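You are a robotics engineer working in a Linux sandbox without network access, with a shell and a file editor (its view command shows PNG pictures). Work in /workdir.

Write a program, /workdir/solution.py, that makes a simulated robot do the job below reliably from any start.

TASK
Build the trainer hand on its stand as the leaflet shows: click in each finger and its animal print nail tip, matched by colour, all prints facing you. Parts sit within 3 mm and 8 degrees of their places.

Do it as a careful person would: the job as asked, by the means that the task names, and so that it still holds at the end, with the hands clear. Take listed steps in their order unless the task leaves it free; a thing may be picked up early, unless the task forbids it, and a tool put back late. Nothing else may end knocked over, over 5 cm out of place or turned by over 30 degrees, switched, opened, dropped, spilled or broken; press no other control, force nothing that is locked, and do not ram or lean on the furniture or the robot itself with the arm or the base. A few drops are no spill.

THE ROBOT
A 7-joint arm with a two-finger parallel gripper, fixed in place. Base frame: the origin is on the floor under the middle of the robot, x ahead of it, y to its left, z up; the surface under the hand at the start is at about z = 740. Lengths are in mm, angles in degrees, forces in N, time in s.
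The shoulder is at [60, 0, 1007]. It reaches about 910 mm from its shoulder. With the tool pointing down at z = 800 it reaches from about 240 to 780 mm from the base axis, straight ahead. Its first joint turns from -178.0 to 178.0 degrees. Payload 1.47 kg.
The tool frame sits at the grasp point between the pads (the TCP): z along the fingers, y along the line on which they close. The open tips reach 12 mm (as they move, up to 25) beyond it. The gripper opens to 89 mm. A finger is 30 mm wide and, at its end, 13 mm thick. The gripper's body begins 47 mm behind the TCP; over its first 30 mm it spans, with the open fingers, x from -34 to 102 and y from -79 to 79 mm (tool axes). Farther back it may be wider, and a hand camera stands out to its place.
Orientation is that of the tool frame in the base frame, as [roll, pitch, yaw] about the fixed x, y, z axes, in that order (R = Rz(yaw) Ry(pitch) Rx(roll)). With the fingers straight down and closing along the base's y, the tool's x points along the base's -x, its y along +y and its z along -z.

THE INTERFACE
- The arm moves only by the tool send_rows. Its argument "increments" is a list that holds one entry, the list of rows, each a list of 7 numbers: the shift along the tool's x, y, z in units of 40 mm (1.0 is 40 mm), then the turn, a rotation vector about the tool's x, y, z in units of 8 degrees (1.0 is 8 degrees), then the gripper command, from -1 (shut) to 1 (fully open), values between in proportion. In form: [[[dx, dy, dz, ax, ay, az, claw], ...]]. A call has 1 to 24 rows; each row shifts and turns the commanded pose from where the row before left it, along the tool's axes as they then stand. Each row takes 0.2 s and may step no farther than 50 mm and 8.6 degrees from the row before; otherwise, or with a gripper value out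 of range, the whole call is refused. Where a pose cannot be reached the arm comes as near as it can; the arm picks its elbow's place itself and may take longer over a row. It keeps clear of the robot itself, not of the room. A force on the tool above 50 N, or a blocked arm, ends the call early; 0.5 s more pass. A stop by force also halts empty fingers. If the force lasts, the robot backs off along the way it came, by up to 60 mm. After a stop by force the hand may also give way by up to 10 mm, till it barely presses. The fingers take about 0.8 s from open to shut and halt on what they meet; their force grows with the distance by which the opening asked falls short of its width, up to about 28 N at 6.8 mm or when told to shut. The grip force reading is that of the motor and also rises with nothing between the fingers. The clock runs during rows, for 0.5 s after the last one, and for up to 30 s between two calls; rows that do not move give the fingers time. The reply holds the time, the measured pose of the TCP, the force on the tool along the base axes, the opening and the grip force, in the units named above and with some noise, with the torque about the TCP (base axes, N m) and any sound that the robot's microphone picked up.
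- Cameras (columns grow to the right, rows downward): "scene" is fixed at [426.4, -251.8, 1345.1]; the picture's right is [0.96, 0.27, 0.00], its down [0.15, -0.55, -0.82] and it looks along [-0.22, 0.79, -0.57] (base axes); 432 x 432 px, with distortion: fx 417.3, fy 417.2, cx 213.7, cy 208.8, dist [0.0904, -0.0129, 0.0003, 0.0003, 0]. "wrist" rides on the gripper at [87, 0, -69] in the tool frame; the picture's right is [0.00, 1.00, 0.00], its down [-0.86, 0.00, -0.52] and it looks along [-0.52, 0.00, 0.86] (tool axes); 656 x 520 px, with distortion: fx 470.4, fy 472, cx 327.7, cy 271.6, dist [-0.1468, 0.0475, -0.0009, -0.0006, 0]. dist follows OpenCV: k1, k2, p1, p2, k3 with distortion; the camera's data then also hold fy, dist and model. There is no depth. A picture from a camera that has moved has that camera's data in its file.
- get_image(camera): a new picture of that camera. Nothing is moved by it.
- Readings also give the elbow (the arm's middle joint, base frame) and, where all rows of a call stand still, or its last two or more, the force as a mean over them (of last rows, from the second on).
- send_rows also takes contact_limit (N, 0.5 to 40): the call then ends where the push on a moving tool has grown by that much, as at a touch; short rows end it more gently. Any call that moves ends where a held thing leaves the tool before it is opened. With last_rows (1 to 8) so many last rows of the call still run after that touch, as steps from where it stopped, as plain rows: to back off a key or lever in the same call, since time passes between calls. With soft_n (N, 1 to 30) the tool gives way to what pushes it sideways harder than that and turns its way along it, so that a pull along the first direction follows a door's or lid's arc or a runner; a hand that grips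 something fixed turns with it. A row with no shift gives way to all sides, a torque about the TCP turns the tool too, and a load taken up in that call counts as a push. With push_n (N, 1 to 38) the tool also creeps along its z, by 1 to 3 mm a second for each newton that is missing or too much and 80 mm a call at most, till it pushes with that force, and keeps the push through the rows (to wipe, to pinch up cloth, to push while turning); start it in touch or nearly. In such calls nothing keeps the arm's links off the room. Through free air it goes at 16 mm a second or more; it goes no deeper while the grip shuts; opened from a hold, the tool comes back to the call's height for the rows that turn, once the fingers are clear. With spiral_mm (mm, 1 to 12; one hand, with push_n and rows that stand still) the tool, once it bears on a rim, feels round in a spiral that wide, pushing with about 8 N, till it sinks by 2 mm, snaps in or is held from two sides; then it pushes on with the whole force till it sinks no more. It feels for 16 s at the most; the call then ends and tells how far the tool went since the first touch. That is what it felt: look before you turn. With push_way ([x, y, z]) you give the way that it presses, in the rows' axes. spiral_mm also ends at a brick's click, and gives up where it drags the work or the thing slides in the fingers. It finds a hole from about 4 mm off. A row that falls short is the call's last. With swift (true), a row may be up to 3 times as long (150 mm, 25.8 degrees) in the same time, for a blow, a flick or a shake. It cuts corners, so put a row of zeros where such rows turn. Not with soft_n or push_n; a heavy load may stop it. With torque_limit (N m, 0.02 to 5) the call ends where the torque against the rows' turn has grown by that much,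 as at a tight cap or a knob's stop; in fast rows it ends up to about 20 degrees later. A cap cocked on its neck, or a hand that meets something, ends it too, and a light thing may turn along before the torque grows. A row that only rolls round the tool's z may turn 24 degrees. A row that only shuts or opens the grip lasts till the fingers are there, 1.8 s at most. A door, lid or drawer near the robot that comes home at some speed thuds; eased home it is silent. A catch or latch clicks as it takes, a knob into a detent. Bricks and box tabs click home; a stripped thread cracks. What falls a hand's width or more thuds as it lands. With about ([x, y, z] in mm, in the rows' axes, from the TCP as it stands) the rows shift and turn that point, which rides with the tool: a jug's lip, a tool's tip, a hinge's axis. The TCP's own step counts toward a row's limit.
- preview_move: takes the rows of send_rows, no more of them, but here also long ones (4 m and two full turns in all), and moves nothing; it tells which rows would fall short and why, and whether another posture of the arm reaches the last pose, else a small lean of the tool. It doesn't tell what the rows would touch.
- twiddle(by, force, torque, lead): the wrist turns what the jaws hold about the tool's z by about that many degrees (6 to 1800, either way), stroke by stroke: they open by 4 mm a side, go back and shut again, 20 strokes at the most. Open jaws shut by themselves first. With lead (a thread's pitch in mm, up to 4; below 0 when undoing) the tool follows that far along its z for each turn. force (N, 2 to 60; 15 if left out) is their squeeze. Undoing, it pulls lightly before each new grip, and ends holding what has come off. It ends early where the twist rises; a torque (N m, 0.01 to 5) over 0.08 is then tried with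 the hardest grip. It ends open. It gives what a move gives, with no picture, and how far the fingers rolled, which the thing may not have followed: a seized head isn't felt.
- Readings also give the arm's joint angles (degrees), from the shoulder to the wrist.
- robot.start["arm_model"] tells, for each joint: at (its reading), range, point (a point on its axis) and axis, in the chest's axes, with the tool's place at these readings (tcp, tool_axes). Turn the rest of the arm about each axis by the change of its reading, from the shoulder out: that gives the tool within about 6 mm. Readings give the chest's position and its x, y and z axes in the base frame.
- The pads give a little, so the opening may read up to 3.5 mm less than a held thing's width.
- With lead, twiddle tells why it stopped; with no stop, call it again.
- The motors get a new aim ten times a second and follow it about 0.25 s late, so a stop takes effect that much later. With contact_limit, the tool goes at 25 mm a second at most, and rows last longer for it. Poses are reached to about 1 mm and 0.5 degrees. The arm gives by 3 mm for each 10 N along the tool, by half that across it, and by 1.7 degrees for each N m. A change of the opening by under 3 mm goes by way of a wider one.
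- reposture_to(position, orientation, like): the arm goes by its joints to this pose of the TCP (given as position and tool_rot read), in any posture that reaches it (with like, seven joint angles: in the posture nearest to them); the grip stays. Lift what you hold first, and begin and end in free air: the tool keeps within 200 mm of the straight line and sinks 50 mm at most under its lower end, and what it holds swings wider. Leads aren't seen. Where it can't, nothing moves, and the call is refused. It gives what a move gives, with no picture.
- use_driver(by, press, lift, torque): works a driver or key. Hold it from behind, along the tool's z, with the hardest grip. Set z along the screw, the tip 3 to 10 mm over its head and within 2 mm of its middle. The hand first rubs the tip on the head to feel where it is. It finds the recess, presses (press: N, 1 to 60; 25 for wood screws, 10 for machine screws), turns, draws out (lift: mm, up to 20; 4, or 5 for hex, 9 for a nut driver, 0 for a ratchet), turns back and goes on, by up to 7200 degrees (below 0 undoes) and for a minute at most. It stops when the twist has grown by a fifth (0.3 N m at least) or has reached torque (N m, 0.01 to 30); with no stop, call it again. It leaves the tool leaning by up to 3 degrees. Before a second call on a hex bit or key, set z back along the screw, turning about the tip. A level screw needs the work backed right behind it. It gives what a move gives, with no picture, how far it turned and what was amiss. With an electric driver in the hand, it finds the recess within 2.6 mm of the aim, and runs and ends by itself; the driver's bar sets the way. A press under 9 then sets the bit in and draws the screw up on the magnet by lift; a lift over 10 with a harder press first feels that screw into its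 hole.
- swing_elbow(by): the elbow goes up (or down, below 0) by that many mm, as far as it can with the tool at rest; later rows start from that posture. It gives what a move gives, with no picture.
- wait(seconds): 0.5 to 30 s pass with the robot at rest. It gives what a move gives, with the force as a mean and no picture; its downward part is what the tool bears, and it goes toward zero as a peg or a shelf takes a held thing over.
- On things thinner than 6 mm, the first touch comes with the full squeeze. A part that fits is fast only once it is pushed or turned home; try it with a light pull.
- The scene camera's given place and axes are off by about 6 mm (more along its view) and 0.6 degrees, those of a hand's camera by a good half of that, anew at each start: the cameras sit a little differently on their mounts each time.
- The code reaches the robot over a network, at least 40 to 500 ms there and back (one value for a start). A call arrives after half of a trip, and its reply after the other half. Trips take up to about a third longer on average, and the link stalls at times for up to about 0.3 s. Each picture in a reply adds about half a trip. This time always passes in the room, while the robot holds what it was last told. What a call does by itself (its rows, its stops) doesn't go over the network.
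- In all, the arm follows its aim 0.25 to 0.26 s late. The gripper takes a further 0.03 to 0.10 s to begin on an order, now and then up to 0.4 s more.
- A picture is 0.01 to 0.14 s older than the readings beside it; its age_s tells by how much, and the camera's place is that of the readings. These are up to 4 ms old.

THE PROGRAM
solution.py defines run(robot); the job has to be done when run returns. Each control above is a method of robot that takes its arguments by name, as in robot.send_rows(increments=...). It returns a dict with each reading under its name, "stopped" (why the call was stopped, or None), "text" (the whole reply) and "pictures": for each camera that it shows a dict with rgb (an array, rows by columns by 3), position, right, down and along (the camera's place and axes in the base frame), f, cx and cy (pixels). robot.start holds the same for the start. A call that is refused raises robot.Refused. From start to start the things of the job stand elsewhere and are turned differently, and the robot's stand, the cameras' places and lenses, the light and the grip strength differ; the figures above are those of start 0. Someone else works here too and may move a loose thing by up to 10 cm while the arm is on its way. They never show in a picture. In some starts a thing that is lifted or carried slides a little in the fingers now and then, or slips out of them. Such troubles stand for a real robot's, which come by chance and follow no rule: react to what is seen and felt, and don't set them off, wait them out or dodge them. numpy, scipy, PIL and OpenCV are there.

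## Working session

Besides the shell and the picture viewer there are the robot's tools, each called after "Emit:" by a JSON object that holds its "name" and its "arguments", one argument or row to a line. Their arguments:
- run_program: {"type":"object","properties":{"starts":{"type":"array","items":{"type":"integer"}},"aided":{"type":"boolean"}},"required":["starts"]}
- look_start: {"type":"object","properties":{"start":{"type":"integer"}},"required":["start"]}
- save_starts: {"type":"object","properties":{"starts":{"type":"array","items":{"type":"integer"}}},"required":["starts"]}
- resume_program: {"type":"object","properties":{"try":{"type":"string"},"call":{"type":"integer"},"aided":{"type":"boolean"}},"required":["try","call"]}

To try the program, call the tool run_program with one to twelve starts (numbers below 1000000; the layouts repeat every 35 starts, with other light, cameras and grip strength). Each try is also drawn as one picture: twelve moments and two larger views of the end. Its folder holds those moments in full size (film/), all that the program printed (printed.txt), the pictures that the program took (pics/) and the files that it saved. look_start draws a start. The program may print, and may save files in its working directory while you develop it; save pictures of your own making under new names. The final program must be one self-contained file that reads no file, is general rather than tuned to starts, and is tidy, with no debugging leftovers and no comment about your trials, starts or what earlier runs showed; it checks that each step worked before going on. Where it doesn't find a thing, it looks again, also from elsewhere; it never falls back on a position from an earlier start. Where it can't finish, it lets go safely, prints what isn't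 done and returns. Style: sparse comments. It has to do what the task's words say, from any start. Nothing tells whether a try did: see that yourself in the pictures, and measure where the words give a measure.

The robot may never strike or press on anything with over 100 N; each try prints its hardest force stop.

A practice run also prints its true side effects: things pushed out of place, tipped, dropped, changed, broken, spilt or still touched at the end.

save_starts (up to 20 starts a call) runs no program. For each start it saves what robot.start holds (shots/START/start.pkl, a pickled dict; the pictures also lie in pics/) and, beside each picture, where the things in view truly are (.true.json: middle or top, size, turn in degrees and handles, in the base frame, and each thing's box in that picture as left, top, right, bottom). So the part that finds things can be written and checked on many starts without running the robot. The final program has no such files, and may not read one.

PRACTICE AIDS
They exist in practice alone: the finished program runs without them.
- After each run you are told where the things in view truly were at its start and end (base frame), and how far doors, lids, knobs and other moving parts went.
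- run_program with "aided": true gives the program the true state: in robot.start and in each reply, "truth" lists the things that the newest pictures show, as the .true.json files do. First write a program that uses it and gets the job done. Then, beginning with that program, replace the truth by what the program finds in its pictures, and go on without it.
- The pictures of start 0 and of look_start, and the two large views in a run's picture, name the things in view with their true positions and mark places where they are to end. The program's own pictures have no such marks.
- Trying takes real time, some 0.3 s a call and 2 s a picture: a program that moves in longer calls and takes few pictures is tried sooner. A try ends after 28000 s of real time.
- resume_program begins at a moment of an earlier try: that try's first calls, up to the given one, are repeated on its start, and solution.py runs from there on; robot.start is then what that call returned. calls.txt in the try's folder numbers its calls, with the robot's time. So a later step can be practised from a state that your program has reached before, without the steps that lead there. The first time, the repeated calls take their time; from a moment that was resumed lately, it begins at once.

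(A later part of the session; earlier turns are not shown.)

```bash
cd /workdir; /tmp/lg 019_start78 | grep -v -E "^ plan|^ locate .*N|^  dz" | sed -n '11,78p'; echo; /tmp/lg 019_start101 | grep -v -E "^ plan|^ locate .*N|^  dz" | sed -n '14,75p'
```

```text
 cl3 dz7.0 130s p[256.2, 438.9, 895.3] o16.7 stop4 the force on the
 cl8 dz3.8 132s p[254.7, 440.8, 892.1] o16.7 
43: !! TROUBLE the thumb did not go in 132s p[254.7, 440.8, 892.1] o16.7 
44:PLACE thumb palm @134s call 69
 see#11 palm 0.48 d[-0.3 -0.3 0.1] r[0 0 2.5] 
 cl3 dz-3.9 138s p[250.4, 434.8, 897.5] o16.7 
 cl3 dz7.5 142s p[248.9, 436.3, 895.9] o16.7 stop4 the force on the
 cl8 dz6.4 144s p[249.2, 438.8, 894.8] o16.7 stop6 the force on the
50: !! TROUBLE the thumb did not go in 144s p[249.2, 438.8, 894.8] o16.7 stop6 the force on the
51:PLACE thumb palm @146s call 79
 see#13 palm 0.55 d[-0.5 -0.3 0.1] r[0 0.1 0.4] 
58:TAKE thumb @160s call 91
 cl3 dz1.6 180s p[244.3, 423.2, 902.4] o10.9 stop1 the force on the, heard: snap
70:TAKE index @184s call 106
 see#20 index 0.94 d[-0.6 0.5 -0.3] r[-4.9 0 1.7] 
76:SURVEY @208s call 122
86:TAKE index @224s call 135
 see#21 index 0.86 d[-0.3 -0.1 -0.1] r[-1.4 -0.4 8.0] 
91:PLACE index @245s call 146
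 cl3 dz2.6 259s p[261.8, 504.2, 765.7] o19.4 stop2 the force on the
97:TAKE index @263s call 157
102:PLACE index palm @278s call 166
 see#26 palm 0.53 d[-0.2 0.4 0] r[0.5 -0.3 0.9] 
109:TAKE index @294s call 177
 see#29 index 0.86 d[2.2 0 0.1] r[-0.3 1.2 -5.1] 
 cl3 dz4.9 311s p[266.8, 401.1, 953.2] o11.0 stop2 the force on the, heard: snap
119:TAKE little @314s call 191
 see#31 little 0.92 d[-0.9 0 -0.3] r[-1.6 -0.1 -7.9] 
124:PLACE little @332s call 200
 see#32 little 0.51 d[0 -0.1 3.4] r[13.6 4.5 -0.5] held
126:PLACE little @336s call 202
 see#33 little 0.47 d[-0.2 0.1 0.2] r[0.1 0.1 0.3] held
 cl3 dz1.5 354s p[234.5, 512.0, 770.6] o17.6 stop2 the force on the
132:TAKE little @357s call 213
137:PLACE little palm @372s call 222
 see#36 little 0.72 d[0.6 -0.4 0.1] r[1.7 0.2 5.4] held
 see#37 palm 0.54 d[-0.3 0.7 -0.2] r[0.1 0.4 -0.5] 
140:PLACE little palm @381s call 227
 see#39 palm 0.56 d[0 0.2 0.1] r[-0.2 0.2 -0.6] 
 cl3 dz6.3 393s p[337.3, 363.7, 926.8] o16.9 stop4 the force on the
 cl8 dz0.6 394s p[337.5, 363.4, 921.1] o16.9 
148:TAKE little @397s call 240
149: !! TROUBLE the holder was moved 402s p[324.6, 346.0, 981.6] o30.5 
150:SURVEY @404s call 245
 see#40 stand 0.04 d[-0.2 0 0] r[0 0.0 -0.1] 
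 see#40 tip holder 0.01 d[-0.5 0 0.1] r[0.1 0 -0.1] 
 locate stand False
 locate holder False
 locate tip holder False
 locate palm False
 locate middle False
 locate ring False
 locate little False
160: !! TROUBLE no part of the kit is in sight 418s p[267.3, 378.5, 1085.9] o88.5 
161:SURVEY @418s call 257
 locate stand False
 locate holder False
 locate tip holder False
 locate palm False
 locate middle False
 locate ring False
 locate little False
169: !! TROUBLE no part of the kit is in sight 448s p[207.7, 403.7, 1084.2] o88.5 
170:SURVEY @448s call 268
 locate stand False
 locate holder False
 locate tip holder False
 locate palm False

 see#11 palm 0.30 d[0 -0.5 0.1] r[1.0 0.6 -0.5] 
 cl3 dz8.0 188s p[64.7, 455.8, 892.9] o17.2 stop4 the force on the
 cl8 dz7.0 190s p[64.4, 456.1, 891.9] o17.2 stop6 the force on the
51: !! TROUBLE the thumb did not go in 190s p[64.4, 456.1, 891.9] o17.2 stop6 the force on the
52:PLACE thumb palm @193s call 85
 see#13 palm 0.39 d[-0.1 -0.1 -0.4] r[1.3 -0.3 0.2] 
 cl3 dz8.8 205s p[57.9, 453.2, 893.1] o17.2 stop4 the force on the
 cl8 dz6.7 206s p[57.5, 453.8, 891.0] o17.2 stop5 the force on the
58: !! TROUBLE the thumb did not go in 206s p[57.5, 453.8, 891.0] o17.2 stop5 the force on the
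59:PLACE thumb palm @209s call 96
 see#14 thumb 0.59 d[-0.2 0.1 0.2] r[-0.1 -0.2 0.6] held
 see#15 palm 0.33 d[0.9 2.4 0.5] r[0.1 -0.2 1.5] 
 cl3 dz5.1 225s p[67.4, 455.0, 890.1] o17.2 stop4 the force on the
 cl8 dz-0.1 226s p[68.3, 455.6, 884.9] o17.2 
67:TAKE thumb @230s call 109
 see#17 palm 0.27 d[0.8 2.0 0] r[-1.6 -0.7 6.4] 
 see#18 thumb 0.78 d[1.4 2.8 -0.4] r[1.9 0.4 -3.6] 
 cl3 dz2.1 252s p[53.8, 435.9, 902.0] o10.9 stop2 the force on the
 push_n: 14 dz-1.9 254s p[53.5, 438.4, 900.1] o10.9 heard: snap
 see#19 thumb 0.74 d[-2.2 -4.2 0.1] r[-0.1 1.2 2.1] 
78:TAKE index @259s call 127
 see#20 index 0.68 d[-0.3 -0.3 0] r[-0.3 -0.7 58.8] 
83:PLACE index @288s call 141
 see#21 index 0.78 d[-0.6 -0.5 -0.2] r[-0.1 2.4 6.1] held
85:PLACE index @294s call 143
 cl3 dz1.0 308s p[30.5, 531.4, 759.5] o76.4 stop2 the force on the
 see#23 index 0.72 d[0.2 1.1 -0.9] r[-0.1 0.8 -9.3] 
91:TAKE index @312s call 155
 see#24 index 0.87 d[0.2 -0.9 -0.9] r[0.8 -0.4 -35.7] 
96:PLACE index palm @336s call 168
 see#26 palm 0.14 d[1.6 0.8 0.2] r[-0.9 0.2 0.6] 
99: !! TROUBLE the palm is not where it was 346s p[98.9, 433.0, 969.5] o16.6 
100:SURVEY index @350s call 175
 see#26 stand 0.44 d[0.3 1.0 -0.1] r[0 0 -0.1] 
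 locate palm [107 406 818], -23, [0.01 0.00 1.00], stand
108:PLACE index palm @369s call 187
 see#28 palm 0.38 d[0.4 0.2 1.2] r[1.8 0.3 -0.3] 
 see#29 index 0.70 d[0 1.3 1.1] r[-2.2 0.1 -5.7] 
115:TAKE index @419s call 200
 see#30 palm 0.49 d[0.2 -1.1 -0.2] r[-2.1 -0.2 0.9] 
 see#31 index 0.56 d[-0.8 -1.6 -0.1] r[3.3 0.6 2.9] 
 cl3 dz1.6 438s p[86.0, 417.8, 953.1] o10.8 stop2 the force on the, heard: snap
124:TAKE little @442s call 214
129:PLACE little palm @468s call 227
130: !! TROUBLE the little slipped out 472s p[306.8, 375.5, 965.6] o0.0 stopped: the held thing left the tool; the commanded pose is now the
131:SURVEY @475s call 231
 see#33 palm 0.55 d[-1.0 1.0 0.2] r[0.2 0.2 -0.3] 
140:TAKE little @492s call 243
145:PLACE little palm @519s call 254
 see#36 palm 0.45 d[-0.3 -0.9 0.2] r[-0.1 -0.7 -0.7] 
 cl3 dz6.4 538s p[177.9, 385.6, 922.0] o16.9 stop4 the force on the
 cl8 dz1.3 540s p[179.8, 384.5, 916.9] o16.9 
153:TAKE little @544s call 270
 cl3 dz4.9 568s p[159.0, 386.8, 935.0] o10.8 stop2 the force on the, heard: snap
163:TAKE ring @571s call 288
168:PLACE ring palm @597s call 303
 see#43 palm 0.53 d[-1.4 0 -0.3] r[-0.1 0.4 0.6] 
 cl3 dz1.3 614s p[131.6, 397.6, 955.4] o10.9 stop6 the force on the, heard: snap
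175:TAKE middle @618s call 315
180:PLACE middle palm @638s call 327
 see#47 palm 0.58 d[-1.0 0.6 0] r[-0.1 -0.5 -1.2] 
 cl3 dz13.6 654s p[106.0, 409.4, 977.8] o10.2 stop3 the force on the
```

```bash
cd /workdir/dev; wc -l src/*.py; cat build.sh; cat src/a_geometry.py src/b_models.py
```

```text
   93 src/a_geometry.py
  245 src/b_models.py
  261 src/c_vision.py
  280 src/d_arm.py
  250 src/e_bench.py
  198 src/f_plan.py
  447 src/g_job.py
 1774 total
#!/bin/bash
cd /workdir/dev; cat src/*.py > lib.py
"""Builds the trainer hand: palm onto the stand, five fingers, five nail tips.

Part frames: x runs from the thumb to the little finger, the prints face -y, z is up.
"""
from collections import Counter
from itertools import product

import cv2
import numpy as np
from numpy.linalg import inv, norm
from scipy.spatial import cKDTree
from scipy.spatial.transform import Rotation

TABLE = 740.0
X, Y, UP = np.eye(3)


class Trouble(Exception):
    """A step that could not be done."""


# ---------------------------------------------------------------- geometry

def unit(v):
    return v / (norm(v, axis=-1, keepdims=True) + 1e-12)


def pose(p=(0, 0, 0), R=np.eye(3)):
    T = np.eye(4)
    T[:3, :3], T[:3, 3] = R, p
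    return T


def turn(axis, degrees):
    return cv2.Rodrigues(np.radians(degrees) * np.asarray(axis, float))[0]


def turn_of(R):
    return Rotation.from_matrix(R[:3, :3]).as_rotvec(degrees=True)


def twist(x):
    return pose(x[:3], turn(x[3:], 1))


def untwist(T):
    return np.r_[T[:3, 3], turn_of(T)]


def apply(T, points):
    return np.asarray(points) @ T[:3, :3].T + T[:3, 3]


def shifted(T, by):
    return pose(T[:3, 3] + by, T[:3, :3])


def upright(p, yaw):
    return pose(p, turn(UP, yaw))


def heading(degrees):
    return turn(UP, degrees)[:, 0]


def bearing(v):
    return float(np.degrees(np.arctan2(v[1], v[0])))


def wrap(degrees):
    return (degrees + 180) % 360 - 180


def angle(A, B):
    return norm(turn_of(A[:3, :3].T @ B[:3, :3]))


def distance(A, B):
    return norm(A[:3, 3] - B[:3, 3])


def between(A, B, step=40, turn_step=8):
    shift, spin = B[:3, 3] - A[:3, 3], turn_of(A[:3, :3].T @ B[:3, :3])
    n = int(max(norm(shift) / step, norm(spin) / turn_step) - 1e-6) + 1
    return [pose(A[:3, 3] + shift * t, A[:3, :3] @ turn(spin, t)) for t in np.arange(1, n + 1) / n]


def box_cloud(low, high, step):
    axes = [np.linspace(a, b, int((b - a) / step) + 2) for a, b in zip(low, high)]
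    grid = np.stack(np.meshgrid(*axes), -1).reshape(-1, 3)
    return grid[(np.isclose(grid, low) | np.isclose(grid, high)).any(1)]


# ---------------------------------------------------------------- the kit's shapes

YELLOW, WHITE, ORANGE, GREEN, PINK, SKIN, GREY, DARK, HOLE, HAND, TOP, OTHER, UNKNOWN = range(13)
FINGER_NAMES = ["thumb", "index finger", "middle finger", "ring finger", "little finger"]
PRINT_NAMES = ["leopard", "zebra", "tiger", "snake", "cheetah"]

STAND_TOP, STAND_PEG = 18.0, 43.0
SOCKETS = np.array([[-62.2, 0, 83.7], [-33.1, 0, 121], [-11, 0, 124], [11.1, 0, 121], [33.2, 0, 118]])
SOCKET_RADII = [11.3, 10.2, 10.4, 10.2, 9.7]
# height, middle, half width and half thickness
PALM_BODY = [(0, 0, 29.5, 21.5), (10, -0.5, 27.8, 20.5), (20, -1.5, 29.1, 19.8), (30, -3, 30.9, 19.3),
             (40, -2.2, 35.2, 18.7), (55, -0.7, 40.3, 17.7), (70, 0, 43.4, 16), (85, 0, 44.9, 13.9),
             (104, 0, 44.6, 9.1)]

FINGER_PEG, BAND, DOME, LEDGE, NAIL_BED, SLOT_Y = 13.0, 6.1, 9.2, 17.6, -2.7, -4.2
FINGER_LENGTHS = [50.5, 65.6, 73.3, 67.2, 50.7]
BAND_RADII = [11.3, 10.1, 10.2, 10.0, 9.4]
# middle line and radius at equal steps from the band to the dome
FINGER_BENDS = [[-1.2, -3.4, -5.5, -7.7, -9.1, -9.4, -9.4, -9.4, -9.4],
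                [-0.2, -1.5, -2.4, -3.6, -4.4, -4.7, -4.7, -4.7, -4.7],
                [0.0, -0.2, -0.5, -0.6, -0.8, -0.9, -0.9, -0.9, -0.9],
                [0.3, 0.6, 1.0, 1.4, 1.7, 1.9, 1.9, 1.9, 1.9],
                [1.4, 2.8, 4.4, 6.2, 7.3, 7.5, 7.5, 7.5, 7.5]]
FINGER_RADII = [[11.1, 11.0, 11.3, 10.7, 9.6, 9.0, 8.9, 8.7, 8.5],
                [10.2, 9.7, 10.3, 9.9, 9.2, 8.9, 8.8, 8.6, 8.1],
                [10.2, 10.0, 10.3, 9.9, 9.2, 9.0, 8.8, 8.6, 8.1],
                [9.7, 9.6, 10.0, 9.5, 8.9, 8.9, 8.7, 8.6, 8.1],
                [9.2, 9.7, 9.8, 9.1, 9.1, 8.9, 8.8, 8.6, 8.3]]

NAIL_LENGTH, NAIL_TAB = 29.1, 7.0
NAIL_WIDTHS = [(0, 6.1), (2.9, 6.7), (7.3, 6.9), (13.1, 6.9), (18.1, 6.8), (22.2, 6.3), (25.4, 5.0),
               (27.7, 3.2), (28.8, 1.5), (NAIL_LENGTH, 0.5)]
HOLDER_TOP = 20.0
FINGER_HOLDER, TIP_HOLDER = (112, 24), (85.3, 20)
FINGER_PITCH, TIP_PITCH = 44.5, 35.5


class Mesh:
    """Triangles with a material each; 'plain' ones hide things but give no edges to match."""

    def __init__(self):
        self.V, self.F = np.zeros((0, 3)), np.zeros((0, 3), int)
        self.material, self.plain = np.zeros(0, int), np.zeros(0, bool)

    def loft(self, rings, material, plain=False):
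        k, n = np.shape(rings)[:2]
        row = len(self.V) + np.arange(k - 1)[:, None] * n
        a, b = row + np.arange(n), row + (np.arange(n) + 1) % n
        faces = np.stack([np.stack([a, b, b + n], -1), np.stack([a, b + n, a + n], -1)], 2)
        self.V = np.vstack([self.V, np.reshape(rings, (-1, 3))])
        self.F = np.vstack([self.F, faces.reshape(-1, 3)])
        self.material = np.r_[self.material, np.repeat(np.broadcast_to(material, k - 1), 2 * n)]
        self.plain = np.r_[self.plain, np.repeat(np.broadcast_to(plain, k - 1), 2 * n)]
        return self

    def block(self, x, y, a, b, low, high, material, plain=False):
        sizes = [(low, 0), (low, 1), (high, 1), (high, 0)]
        return self.loft([oblong(x, y, z, a * s, b * s, 4) for z, s in sizes], material, plain)

    def done(self, crease=40):
        _, first, index = np.unique(np.round(self.V, 4) + 0.0, axis=0, return_index=True, return_inverse=True)
        F = first[index.ravel()][self.F]
        N = np.cross(self.V[F[:, 1]] - self.V[F[:, 0]], self.V[F[:, 2]] - self.V[F[:, 0]])
        real = norm(N, axis=1) > 1e-7
        self.F, self.material, self.plain = F[real], self.material[real], self.plain[real]
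        self.N, self.area = unit(N[real]), norm(N[real], axis=1) / 2
        edges = np.sort(np.stack([self.F, np.roll(self.F, -1, 1)], -1).reshape(-1, 2), 1)
        order = np.lexsort(edges.T)
        edges, face = edges[order], order // 3
        pair = np.flatnonzero((edges[1:] == edges[:-1]).all(1))
        pair = pair[~self.plain[face[pair]] & ~self.plain[face[pair + 1]]]
        self.edges, self.sides = edges[pair], np.stack([face[pair], face[pair + 1]], 1)
        a, b = self.sides.T
        bent = (self.N[a] * self.N[b]).sum(1) < np.cos(np.radians(crease))
        self.sharp = bent | (self.material[a] != self.material[b])
        self.middle = (self.V.min(0) + self.V.max(0)) / 2
        self.radius = norm(self.V - self.middle, axis=1).max()
        return self

    def samples(self, n):
        """Points spread over the surface, and their faces."""
        total = np.cumsum(self.area)
        face = np.searchsorted(total, (np.arange(n) + 0.5) / n * total[-1])
        weights = np.random.default_rng(0).dirichlet(np.ones(3), n)
        return (self.V[self.F[face]] * weights[..., None]).sum(1), face

    def facing(self, eye):
        return ((eye - self.V[self.F[:, 0]]) * self.N).sum(1) > 0

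    def cast(self, to_camera, rays):
        """The first face that each ray (x/z, y/z) meets, and its depth."""
        face, depth = np.full(len(rays), -1), np.full(len(rays), np.inf)
        V = apply(to_camera, self.V)
        f = np.flatnonzero(self.facing(inv(to_camera)[:3, 3]) & (V[self.F, 2].min(1) > 5))
        if not len(f):
            return face, depth
        z = V[self.F[f], 2]
        corners = V[self.F[f], :2] / z[..., None]
        low, high = corners.min(1), corners.max(1)
        near = np.flatnonzero(((rays >= low.min(0)) & (rays <= high.max(0))).all(1))
        x, y = rays[near, :1], rays[near, 1:]
        i, j = np.nonzero((x >= low[:, 0]) & (x <= high[:, 0]) & (y >= low[:, 1]) & (y <= high[:, 1]))
        i = near[i]
        d = corners[j] - rays[i, None]
        a, b = np.roll(d, -1, 1), np.roll(d, -2, 1)
        w = a[..., 0] * b[..., 1] - a[..., 1] * b[..., 0]
        w = w / (w.sum(1, keepdims=True) + 1e-30)
        inside = (w >= -1e-9).all(1) & (w.sum(1) > 0.5)
        i, j = i[inside], j[inside]
        hit = 1 / (w[inside] / z[j]).sum(1)
        order = np.argsort(-hit)
        face[i[order]], depth[i[order]] = f[j[order]], hit[order]
        return face, depth


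def oval(x, y, z, a, b, n=32, power=1.0):
    t = (np.arange(n) + 0.5) * 2 * np.pi / n
    c, s = np.cos(t), np.sin(t)
    return np.stack([x + a * np.sign(c) * abs(c) ** power, y + b * np.sign(s) * abs(s) ** power, np.full(n, z)], 1)


def circle(x, z, r, n=32):
    return oval(x, 0, z, r, r, n)


def oblong(x, y, z, a, b, n=32):
    return oval(x, y, z, a, b, n, 0)


def stand_mesh():
    disc = [circle(0, z, r, 64) for z, r in ((0, 60), (STAND_TOP - 2, 60), (STAND_TOP, 58), (STAND_TOP, 0))]
    peg = [(STAND_TOP, 9.15, 5.4), (STAND_PEG - 2, 9.15, 5.4), (STAND_PEG, 6.85, 3.1), (STAND_PEG, 0, 0)]
    return Mesh().loft(disc, DARK).loft([oblong(0, 0, *ring, 4) for ring in peg], GREY).done(47)


def palm_mesh():
    body = [(0, 0, 0, 0)] + PALM_BODY + [(PALM_BODY[-1][0], 0, 0, 0)]
    mesh = Mesh().loft([oval(x, 0, z, a, b, power=0.77) for z, x, a, b in body], SKIN)
    slant = turn(Y, -52.7)
    mesh.loft([circle(0, 0, r) @ slant.T + [x, 0, z] for x, z, r in ((-28, 41.2, 16.5), (-62, 67.1, 12))], SKIN, True)
    for colour, ((x, _, z), r) in enumerate(zip(SOCKETS, SOCKET_RADII)):
        low = z - 21 if colour == YELLOW else 92
        rings = [circle(x, low, 0), circle(x, low, r), circle(x, z - 6.8, r), circle(x, z, r),
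                 oblong(x, 0, z, 6.15, 4.9), oblong(x, 0, z - 1, 5.15, 3.9), oblong(x, 0, z - 2, 5.15, 3.9),
                 oblong(x, 0, z - 13, 5.15, 3.9), oblong(x, 0, z - 13, 0, 0)]
        mesh.loft(rings, [SKIN, SKIN, colour, SKIN, SKIN, HOLE, HOLE, HOLE], [False] * 6 + [True] * 2)
    return mesh.done()


def slot_of(colour):
    return np.array([FINGER_BENDS[colour][-1], SLOT_Y, FINGER_LENGTHS[colour] - LEDGE])


def finger_mesh(colour):
    slot, top = slot_of(colour), FINGER_LENGTHS[colour] - DOME
    knots = np.linspace(BAND, top, 9)
    rings = [oblong(0, 0, z, a, b) for z, a, b in
             ((-FINGER_PEG, 0, 0), (-FINGER_PEG, 3.5, 2.4), (1 - FINGER_PEG, 4.5, 3.4), (0, 4.5, 3.4))]
    rings += [circle(0, z, BAND_RADII[colour]) for z in (0, BAND)]
    below = [(z, 1) for z in np.r_[knots[knots < slot[2] - 1], slot[2]]]
    above = [(z, 1) for z in (slot[2], (slot[2] + top) / 2)]
    above += [(top + DOME * np.sin(a), np.cos(a)) for a in np.linspace(0, np.pi / 2, 7)]
    for k, (z, scale) in enumerate(below + above):
        r = scale * np.interp(z, knots, FINGER_RADII[colour])
        rings.append(oval(np.interp(z, knots, FINGER_BENDS[colour]), 0, z, r, 0.98 * r))
        if k >= len(below):
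            rings[-1][:, 1] = np.maximum(rings[-1][:, 1], NAIL_BED)
    materials = [GREY, GREY, GREY, SKIN, colour, colour] + [SKIN] * (len(rings) - 7)
    mouth = [oblong(slot[0], slot[1], slot[2] + 0.02, a, b, 4) for a, b in ((3.7, 1.25), (0, 0))]
    under = oblong(slot[0], slot[1], slot[2], 3.7, 1.25, 4)
    return Mesh().loft(rings, materials).loft([under] + mouth, HOLE).done()


def nail_mesh(colour):
    rings = []
    for z, half in NAIL_WIDTHS:
        x = np.linspace(-half, half, 9)
        y = -1.94 + 3.07 * (x / 7) ** 2 + 0.2 * (z / NAIL_LENGTH) ** 2
        rings.append(np.c_[np.r_[x, x[::-1]], np.r_[y, y[::-1] + 0.9], np.full(18, z)])
    rings = [(rings[0] + rings[0][::-1]) / 2] + rings + [(rings[-1] + rings[-1][::-1]) / 2]
    return Mesh().loft(rings, colour).block(0, 0, 3.25, 1.0, -NAIL_TAB, 4, GREY).done(170)


def holder_mesh(size):
    return Mesh().block(0, 0, *size, 0, HOLDER_TOP, DARK).done()


class Thing:
    """A part with its pose T, in the base frame or, while it is held, in the tool frame; it rides on its base."""

    def __init__(self, name, mesh, colour=None, rolls=(), stands=True):
        self.name, self.mesh, self.colour = name, mesh, colour
        self.put(None)
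        self.points = mesh.samples(int(np.clip(mesh.area.sum() / 10, 200, 2500)))[0]
        self.skin = np.vstack([mesh.V, mesh.samples(5000)[0]])
        self.main = np.bincount(mesh.material, mesh.area).argmax()
        self.rests = [np.eye(4)] * stands + [self.lying(roll) for roll in rolls]
        self.probes = self.make_probes()

    def put(self, T, base=None, held=None):
        self.base, self.held, self.fast, self.views = base, held, False, []
        self.T = T

    @property
    def T(self):
        frame = self.base.T if self.base else np.eye(4)
        return None if frame is None or self.local is None else frame @ self.local

    @T.setter
    def T(self, T):
        self.local = inv(self.base.T) @ T if self.base else T

    def lying(self, roll):
        centre = self.points.mean(0)
        turns = [turn(X, pitch) @ turn(UP, roll) for pitch in range(70, 111)]
        R = min(turns, key=lambda R: ((centre - self.mesh.V) @ R[2]).max())
        return pose([0, 0, -(self.mesh.V @ R[2]).min()], R)

    def make_probes(self, n=150):
        """Points, normals and materials: of the body, of its coloured marks, and of a halo round it."""
        rng = np.random.default_rng(1)
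        P, face = self.mesh.samples(8000)
        N, material, tree = self.mesh.N[face], self.mesh.material[face], cKDTree(P)
        bare = tree.query(P + 8 * N)[0] > 6.5
        groups = [bare & (material == self.main), bare & (material < SKIN) & (material != self.main)]
        groups = [rng.permutation(np.flatnonzero(g))[:n] for g in groups if g.any()]
        out = unit(rng.normal(size=(5 * n, 3)))
        around = self.mesh.middle + 1.5 * (rng.permutation(P)[:5 * n] - self.mesh.middle) + self.mesh.radius * out
        away, nearest = tree.query(around)
        halo = np.flatnonzero(away > 0.3 * self.mesh.radius)
        out = unit(around - P[nearest])[halo]
        return [(P[g], N[g], material[g]) for g in groups] + [(P[nearest[halo]] + 3.5 * out, out, None)]

    @property
    def middle(self):
        return apply(self.T, self.mesh.middle)

    @property
    def cloud(self):
        return apply(self.T, self.points)

    @property
    def standing(self):
        return self.T[2, 2] > 0.9
```

```bash
cd /workdir/dev; cat src/c_vision.py
```

```text
# ---------------------------------------------------------------- pictures

CAMERA = pose([86.8, 0, -69.5], turn(Y, -31.16) @ turn(UP, 90))


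def looking(target, azimuth, elevation, away):
    """The tool pose from which the wrist camera looks at the target."""
    along = heading(azimuth) * np.cos(np.radians(elevation)) - UP * np.sin(np.radians(elevation))
    right = heading(azimuth + 90)
    return pose(target - along * away, np.stack([right, np.cross(along, right), along], 1)) @ inv(CAMERA)


def label_pixels(rgb, tint):
    """Each pixel's material, judged against the table's colour, and that colour (log R/G, log B/G, log G)."""
    log = np.log(cv2.GaussianBlur(rgb.astype(np.float32), (0, 0), 0.8) + 3)
    F = np.dstack([log[..., 0] - log[..., 1], log[..., 2] - log[..., 1], log[..., 1]])
    some = F[::4, ::4].reshape(-1, 3)
    if tint is None:
        tint = np.median(some[some[:, 0] + 0.2 * some[:, 1] < -0.04], 0)
    for _ in range(3):
        table = some[(abs((some - tint) @ [1, 0.2, 0]) < 0.05) & (abs(some[:, 1] - tint[1]) < 0.25)]
        tint = np.median(table, 0) if len(table) > 500 else tint
    a, blue, light = np.moveaxis(F - tint, -1, 0)
    red = a + 0.2 * blue
    neutral = (red > 0) & (red < 0.27) & (blue > -0.06)
    raw = np.log(cv2.GaussianBlur(rgb.mean(2, dtype=np.float32), (0, 0), 0.5) + 10)
    closed, opened = (cv2.morphologyEx(raw, way, np.ones((5, 5))) for way in (cv2.MORPH_CLOSE, cv2.MORPH_OPEN))
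    striped = cv2.medianBlur(closed - opened, 3) > 0.25
    rules = [(TOP, (abs(red) < 0.06) & (abs(blue) < 0.22)), (GREEN, (red < -0.1) & (blue < -0.08)),
             (WHITE, neutral & ((light > -0.5) | striped)), (DARK, neutral), (PINK, (red > 0.45) & (blue > 0.17)),
             (ORANGE, a > 0.54), (YELLOW, (a > 0.2) & (blue < -0.28)), (SKIN, (red > 0.27) & (blue < 0.2))]
    return np.select([hit for _, hit in rules], [label for label, _ in rules], OTHER).astype(np.uint8), tint


class View:
    """A picture of the wrist camera; mount is the error of that camera's given place."""

    def __init__(self, picture, opening, mount, tint=None):
        axes = np.stack([picture["right"], picture["down"], picture["along"]], 1)
        self.given = pose(picture["position"], Rotation.from_matrix(axes).as_matrix())
        self.tool, self.opening, self.mount = self.given @ inv(CAMERA), opening, mount
        self.f = np.array([picture["f"], picture.get("fy", picture["f"])])
        self.centre = np.array([picture["cx"], picture["cy"]])
        self.dist = np.array(picture.get("dist", np.zeros(5)), float)
        self.rgb = picture["rgb"]
        self.size = np.array(self.rgb.shape[1::-1])
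        self.hand = jaws_mesh(opening)
        self.labels, self.tint = label_pixels(self.rgb, tint)

    @property
    def image(self):
        """The picture with the table's brightness at 100 and the shadows opened up."""
        return 200 * np.sqrt(cv2.GaussianBlur(self.rgb.astype(np.float32), (0, 0), 0.6) / np.exp(self.tint[2]))

    @property
    def T(self):
        return self.given @ self.mount

    def pixels(self, points):
        """Pixels of points given in the camera's frame."""
        x, y = np.moveaxis(points[..., :2] / np.maximum(points[..., 2:], 1), -1, 0)
        r = np.minimum(x * x + y * y, 1.5)
        k1, k2, p1, p2, k3 = self.dist.tolist()
        gain = 1 + r * (k1 + r * (k2 + r * k3))
        u = x * gain + 2 * p1 * x * y + p2 * (r + 2 * x * x)
        v = y * gain + p1 * (r + 2 * y * y) + 2 * p2 * x * y
        return np.stack([u, v], -1) * self.f + self.centre

    def project(self, points):
        return self.pixels(apply(inv(self.T), points))

    def inside(self, uv, margin=4):
        return ((uv > margin) & (uv < self.size - 1 - margin)).all(-1)

    def parent(self, thing):
        """The frame that the thing's pose is given in, seen from the camera."""
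        return inv(self.T) @ self.tool if thing.held else inv(self.T)

    def silhouette(self, points, margin):
        mask = np.zeros(self.labels.shape, np.uint8)
        if points[:, 2].max() > 20:
            hull = cv2.convexHull(np.clip(self.pixels(points), -3000, 3000).astype(np.int32))
            cv2.fillConvexPoly(mask, hull, 1)
            cv2.polylines(mask, [hull], True, 1, 2 * margin)
        return mask > 0

    def unexplained(self, things):
        """The labels, but for those of the jaws and of the given things."""
        labels = self.labels.copy()
        for box in self.hand.V.reshape(-1, 16, 3):
            labels[self.silhouette(apply(inv(self.T) @ self.tool, box), 5)] = UNKNOWN
        for thing in things:
            own = np.isin(self.labels, (DARK, WHITE)) if thing.main == DARK else self.labels != TOP
            labels[own & self.silhouette(apply(self.parent(thing) @ thing.T, thing.mesh.V), 2)] = UNKNOWN
        return labels

    def read(self, labels, points):
        """The labels at points given in the camera's frame."""
        uv = self.pixels(points)
        seen = self.inside(uv, 0) & (points[..., 2] > 20)
        uv = (uv * seen[..., None] + 0.5).astype(int)
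        return np.where(seen, labels[uv[..., 1], uv[..., 0]], UNKNOWN)

    def cast(self, things, rays):
        """Depth, material and normal of what each ray meets first; material -1 is the background."""
        depth, material, normal = np.full(len(rays), np.inf), np.full(len(rays), -1), np.zeros((len(rays), 3))
        bodies = [(t.mesh, self.parent(t) @ t.T) for t in things] + [(self.hand, inv(self.T) @ self.tool)]
        directions = unit(np.c_[rays, np.ones(len(rays))])
        for mesh, T in bodies:
            middle = apply(T, mesh.middle)
            if norm(np.cross(directions, middle), axis=1).min(initial=np.inf) > mesh.radius:
                continue
            face, z = mesh.cast(T, rays)
            first = z < depth
            depth[first], material[first] = z[first], mesh.material[face[first]]
            normal[first] = mesh.N[face[first]] @ T[:3, :3].T
        return depth, material, normal


def outline(view, thing, others, step):
    """Points on the thing's visible edges: in the camera's frame, as pixels, their normals, the materials beside them."""
    mesh, T = thing.mesh, view.parent(thing) @ thing.T
    front = mesh.facing(inv(T)[:3, 3])[mesh.sides]
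    edges = mesh.edges[(front[:, 0] != front[:, 1]) | (mesh.sharp & front[:, 0])]
    A, B = apply(T, mesh.V[edges[:, 0]]), apply(T, mesh.V[edges[:, 1]])
    length = np.minimum(norm(view.pixels(A) - view.pixels(B), axis=1), 1000) + 1e-9
    total = np.cumsum(length)
    at = np.arange(step / 2, total[-1], step)
    k = np.searchsorted(total, at)
    P = B[k] + ((total[k] - at) / length[k])[:, None] * (A - B)[k]
    uv = view.pixels(P)
    normal = unit(view.pixels(P + 0.01 * (B - A)[k]) - uv)[:, ::-1] * [1, -1]
    ok = view.inside(uv) & (P[:, 2] > 20)
    P, uv, normal = P[ok], uv[ok], normal[ok]
    rays = P[:, :2] / P[:, 2:] + np.array([-0.3, 0.3, -2, 2])[:, None, None] * normal / view.f
    depth, material, N = view.cast([thing] + [t for t in others if t is not thing], rays.reshape(-1, 2))
    depth, material, N = depth.reshape(4, -1), material.reshape(4, -1), N.reshape(4, -1, 3)
    ok = (depth[:2].max(0) > P[:, 2] - 0.6) & (depth[:2].min(0) > P[:, 2] - 3) & (material[:2] == material[2:]).all(0)
    ok &= (material[0] != material[1]) | ((N[2] * N[3]).sum(1) < 0.8) | (abs(np.diff(np.minimum(depth[:2], 1e4), axis=0))[0] > 15)
    ok &= apply(view.T, P)[:, 2] > TABLE - 1.5
    return P[ok], uv[ok], normal[ok], material[:2, ok]


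def find_edges(view, image, uv, normal, materials, reach):
    """How far along its normal each outline point finds an edge of the right colours, and how clear that is."""
    s = np.arange(-reach - 3, reach + 3.01, 0.5)
    line = (uv[:, None] + s[:, None] * normal[:, None]).astype(np.float32)
    along = (normal[:, ::-1] * [1, -1])[:, None].astype(np.float32)
    profile = np.mean([cv2.remap(image, line + k * along, None, cv2.INTER_CUBIC, borderMode=cv2.BORDER_REPLICATE)
                       for k in (-1, 0, 1)], 0)
    slope = norm(profile[:, 7:-5] - profile[:, 5:-7], axis=2)
    labels = cv2.remap(view.labels, line, None, cv2.INTER_NEAREST, borderMode=cv2.BORDER_REPLICATE)
    sides = []
    for own, other, starts in ((0, 1, (0, 2)), (1, 0, (10, 12))):
        own, other = materials[own, :, None], materials[other, :, None]
        fits = np.where(own < 0, (labels != other) & ((labels != DARK) | (other != HAND)), (labels == own) | (own > DARK))
        fits |= (own == GREY) & ((labels == WHITE) | (labels == DARK)) | (own == DARK) & (labels == WHITE)
        sides.append(np.any([fits[:, k:k + slope.shape[1]] for k in starts], 0))
    s, gate = s[6:-6], 0.2 + 0.8 * (sides[0] & sides[1])
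    peak = np.zeros(slope.shape, bool)
    peak[:, 1:-1] = (slope[:, 1:-1] >= slope[:, 2:]) & (slope[:, 1:-1] > slope[:, :-2])
    score = np.sqrt(slope) * peak * gate * np.exp(-0.7 * (s / reach) ** 2)
    i, k = np.arange(len(uv)), np.clip(score.argmax(1), 1, len(s) - 2)
    a, b, c = slope[i, k - 1], slope[i, k], slope[i, k + 1]
    offset = s[k] + np.clip(0.25 * (a - c) / np.minimum(a - 2 * b + c, -1e-6), -0.5, 0.5)
    return offset, np.clip((b - 2.5) / 8, 0, 1) * gate[i, k] * (score[i, k] > 0)


def refine(targets, others, reaches=(8, 5, 3, 2, 2), mount_doubt=None):
    """Fits (thing, views, doubt) targets to the edges in their views; returns the shares of edges found.

    Doubt is the spread of a thing's present pose: three shifts and three turns about its middle.
    With mount_doubt, the camera's mount is fitted along with them.
    """
    mount, calibrate = targets[0][1][0].mount, mount_doubt is not None
    spread = np.concatenate([doubt for _, _, doubt in targets] + [mount_doubt if calibrate else np.full(6, 1e-6)])
    moved = np.r_[np.zeros(6 * len(targets)), untwist(mount) if calibrate else np.zeros(6)]
    images = {id(view): view.image for _, views, _ in targets for view in views}
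    for reach in reaches:
        rows = [np.zeros((0, len(moved) + 3))]
        for n, (thing, views, _) in enumerate(targets):
            for view in views:
                P, uv, normal, materials = outline(view, thing, others, 3 if reach < 4 else 5)
                if not len(P):
                    continue
                offset, weight = find_edges(view, images[id(view)], uv, normal, materials, reach + 0.5)
                g = np.stack([((view.pixels(P + 0.01 * e) - uv) * normal).sum(1) * 100 for e in np.eye(3)], 1)
                parent, J = view.parent(thing), np.zeros((len(P), len(moved)))
                J[:, 6 * n:6 * n + 3] = g @ parent[:3, :3]
                J[:, 6 * n + 3:6 * n + 6] = np.radians(np.cross(P - apply(parent, thing.middle), g) @ parent[:3, :3])
                J[:, -6:] = -np.c_[g, np.radians(np.cross(P, g))]
                rows.append(np.c_[J, offset, weight, np.full(len(P), n)])
        rows = np.vstack(rows)
        J, (offset, weight, owner), step = rows[:, :-3], rows[:, -3:].T, np.zeros(len(moved))
        for _ in range(6):
            w = 0.3 * weight / (1 + ((offset - J @ step) / max(reach / 3, 0.7)) ** 2) ** 2
            step = np.linalg.solve(J.T @ (J * w[:, None]) + np.diag(spread ** -2.0), J.T @ (w * offset) - moved / spread ** 2)
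        moved += step
        poses = [pose(t.middle) @ twist(x) @ pose(-t.middle) @ t.T for (t, _, _), x in zip(targets, step.reshape(-1, 6))]
        for (thing, _, _), T in zip(targets, poses):
            thing.T = T
        mount[:] = mount @ twist(step[-6:])
    found = (weight > 0.3) & (abs(offset - J @ step) < 1.2)
    return [found[owner == n].sum() / max((owner == n).sum(), 30) for n in range(len(targets))]


def likeness(thing, poses, sights, n=None):
    """How well the colours in (view, labels) sights bear out each pose, from 0 to 1; n limits the points."""
    score = np.ones(len(poses))
    for k, (P, N, material) in enumerate(thing.probes):
        halo, rise = material is None, N @ poses[0, 2, :3]
        use = np.flatnonzero((abs(rise) < 0.4 if halo else rise > -0.2) | (n is None))[:n and n * (1 + halo)]
        P, N, hits, total = P[use].astype(np.float32), N[use].astype(np.float32), 0, 0
        for view, labels in sights:
            T = (view.parent(thing) @ poses).astype(np.float32)
            turned = T[:, :3, :3].transpose(0, 2, 1)
            points = P @ turned + T[:, None, :3, 3]
            facing = -np.einsum("ijk,ijk->ij", N @ turned, points) / np.sqrt(np.einsum("ijk,ijk->ij", points, points))
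            found = view.read(labels, points)
            seen = (found != UNKNOWN) & (abs(facing) < 0.16 if halo else facing > 0.25)
            hits += (seen & (found != thing.main if halo else found == material[use])).sum(1)
            total += seen.sum(1)
        share = (hits + 0.3 * bool(n)) / (total + 0.03 * len(P) + 0.5)
        score *= share ** 2 if k == 0 or halo else 0.1 + 0.9 * np.minimum(1.5 * share, 1)
    return score


def uprights(x):
    """Poses on the table for rows of x, y and yaw."""
    T = np.tile(np.eye(4), (len(x), 1, 1))
    T[:, :3, :3] = Rotation.from_euler("z", x[:, 2:], degrees=True).as_matrix()
    T[:, :2, 3], T[:, 2, 3] = x[:, :2], TABLE
    return T


def search(thing, rest, spots, sights):
    """The best few poses of the thing in that resting pose, with its middle over one of the spots."""
    core = apply(rest, thing.points.mean(0))
    rest = shifted(rest, core * [-1, -1, 0])
    points = np.c_[spots, np.full(len(spots), TABLE + core[2])]
    found = np.array([view.read(labels, apply(inv(view.T), points)) for view, labels in sights])
    likely = spots[(found == thing.main).sum(0) > 0.4 * (found != UNKNOWN).sum(0)]
    if not len(likely):
        return []
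    spots = spots[cKDTree(likely).query(spots, distance_upper_bound=15)[0] < 15] if thing.mesh.radius > 60 else likely
    yaws = np.arange(0, 360, 7.5 if thing.mesh.radius > 60 else 15.0)
    x = np.c_[np.repeat(spots, len(yaws), 0), np.tile(yaws, len(spots))]
    for n, keep in ((10, max(1500, len(x) // 8)), (40, 60), (None, 60)):
        parts = np.array_split(x, len(x) // 5000 + 1)
        score = np.concatenate([likeness(thing, uprights(part) @ rest, sights, n) for part in parts])
        x = x[np.argsort(-score)[:keep]]
    best = []
    while len(x) and len(best) < 2:
        top, x = x[0], x[(norm(x[:, :2] - x[0, :2], axis=1) > 15) | (abs(wrap(x[:, 2] - x[0, 2])) > 40)]
        for step in (3, 2, 1.5, 1):
            near = top + (np.mgrid[-1:2, -1:2, -1:2].reshape(3, -1).T * [step, step, 2.5 * step])
            top = near[likeness(thing, uprights(near) @ rest, sights).argmax()]
        best.append(uprights(top[None])[0] @ rest)
    return best
```

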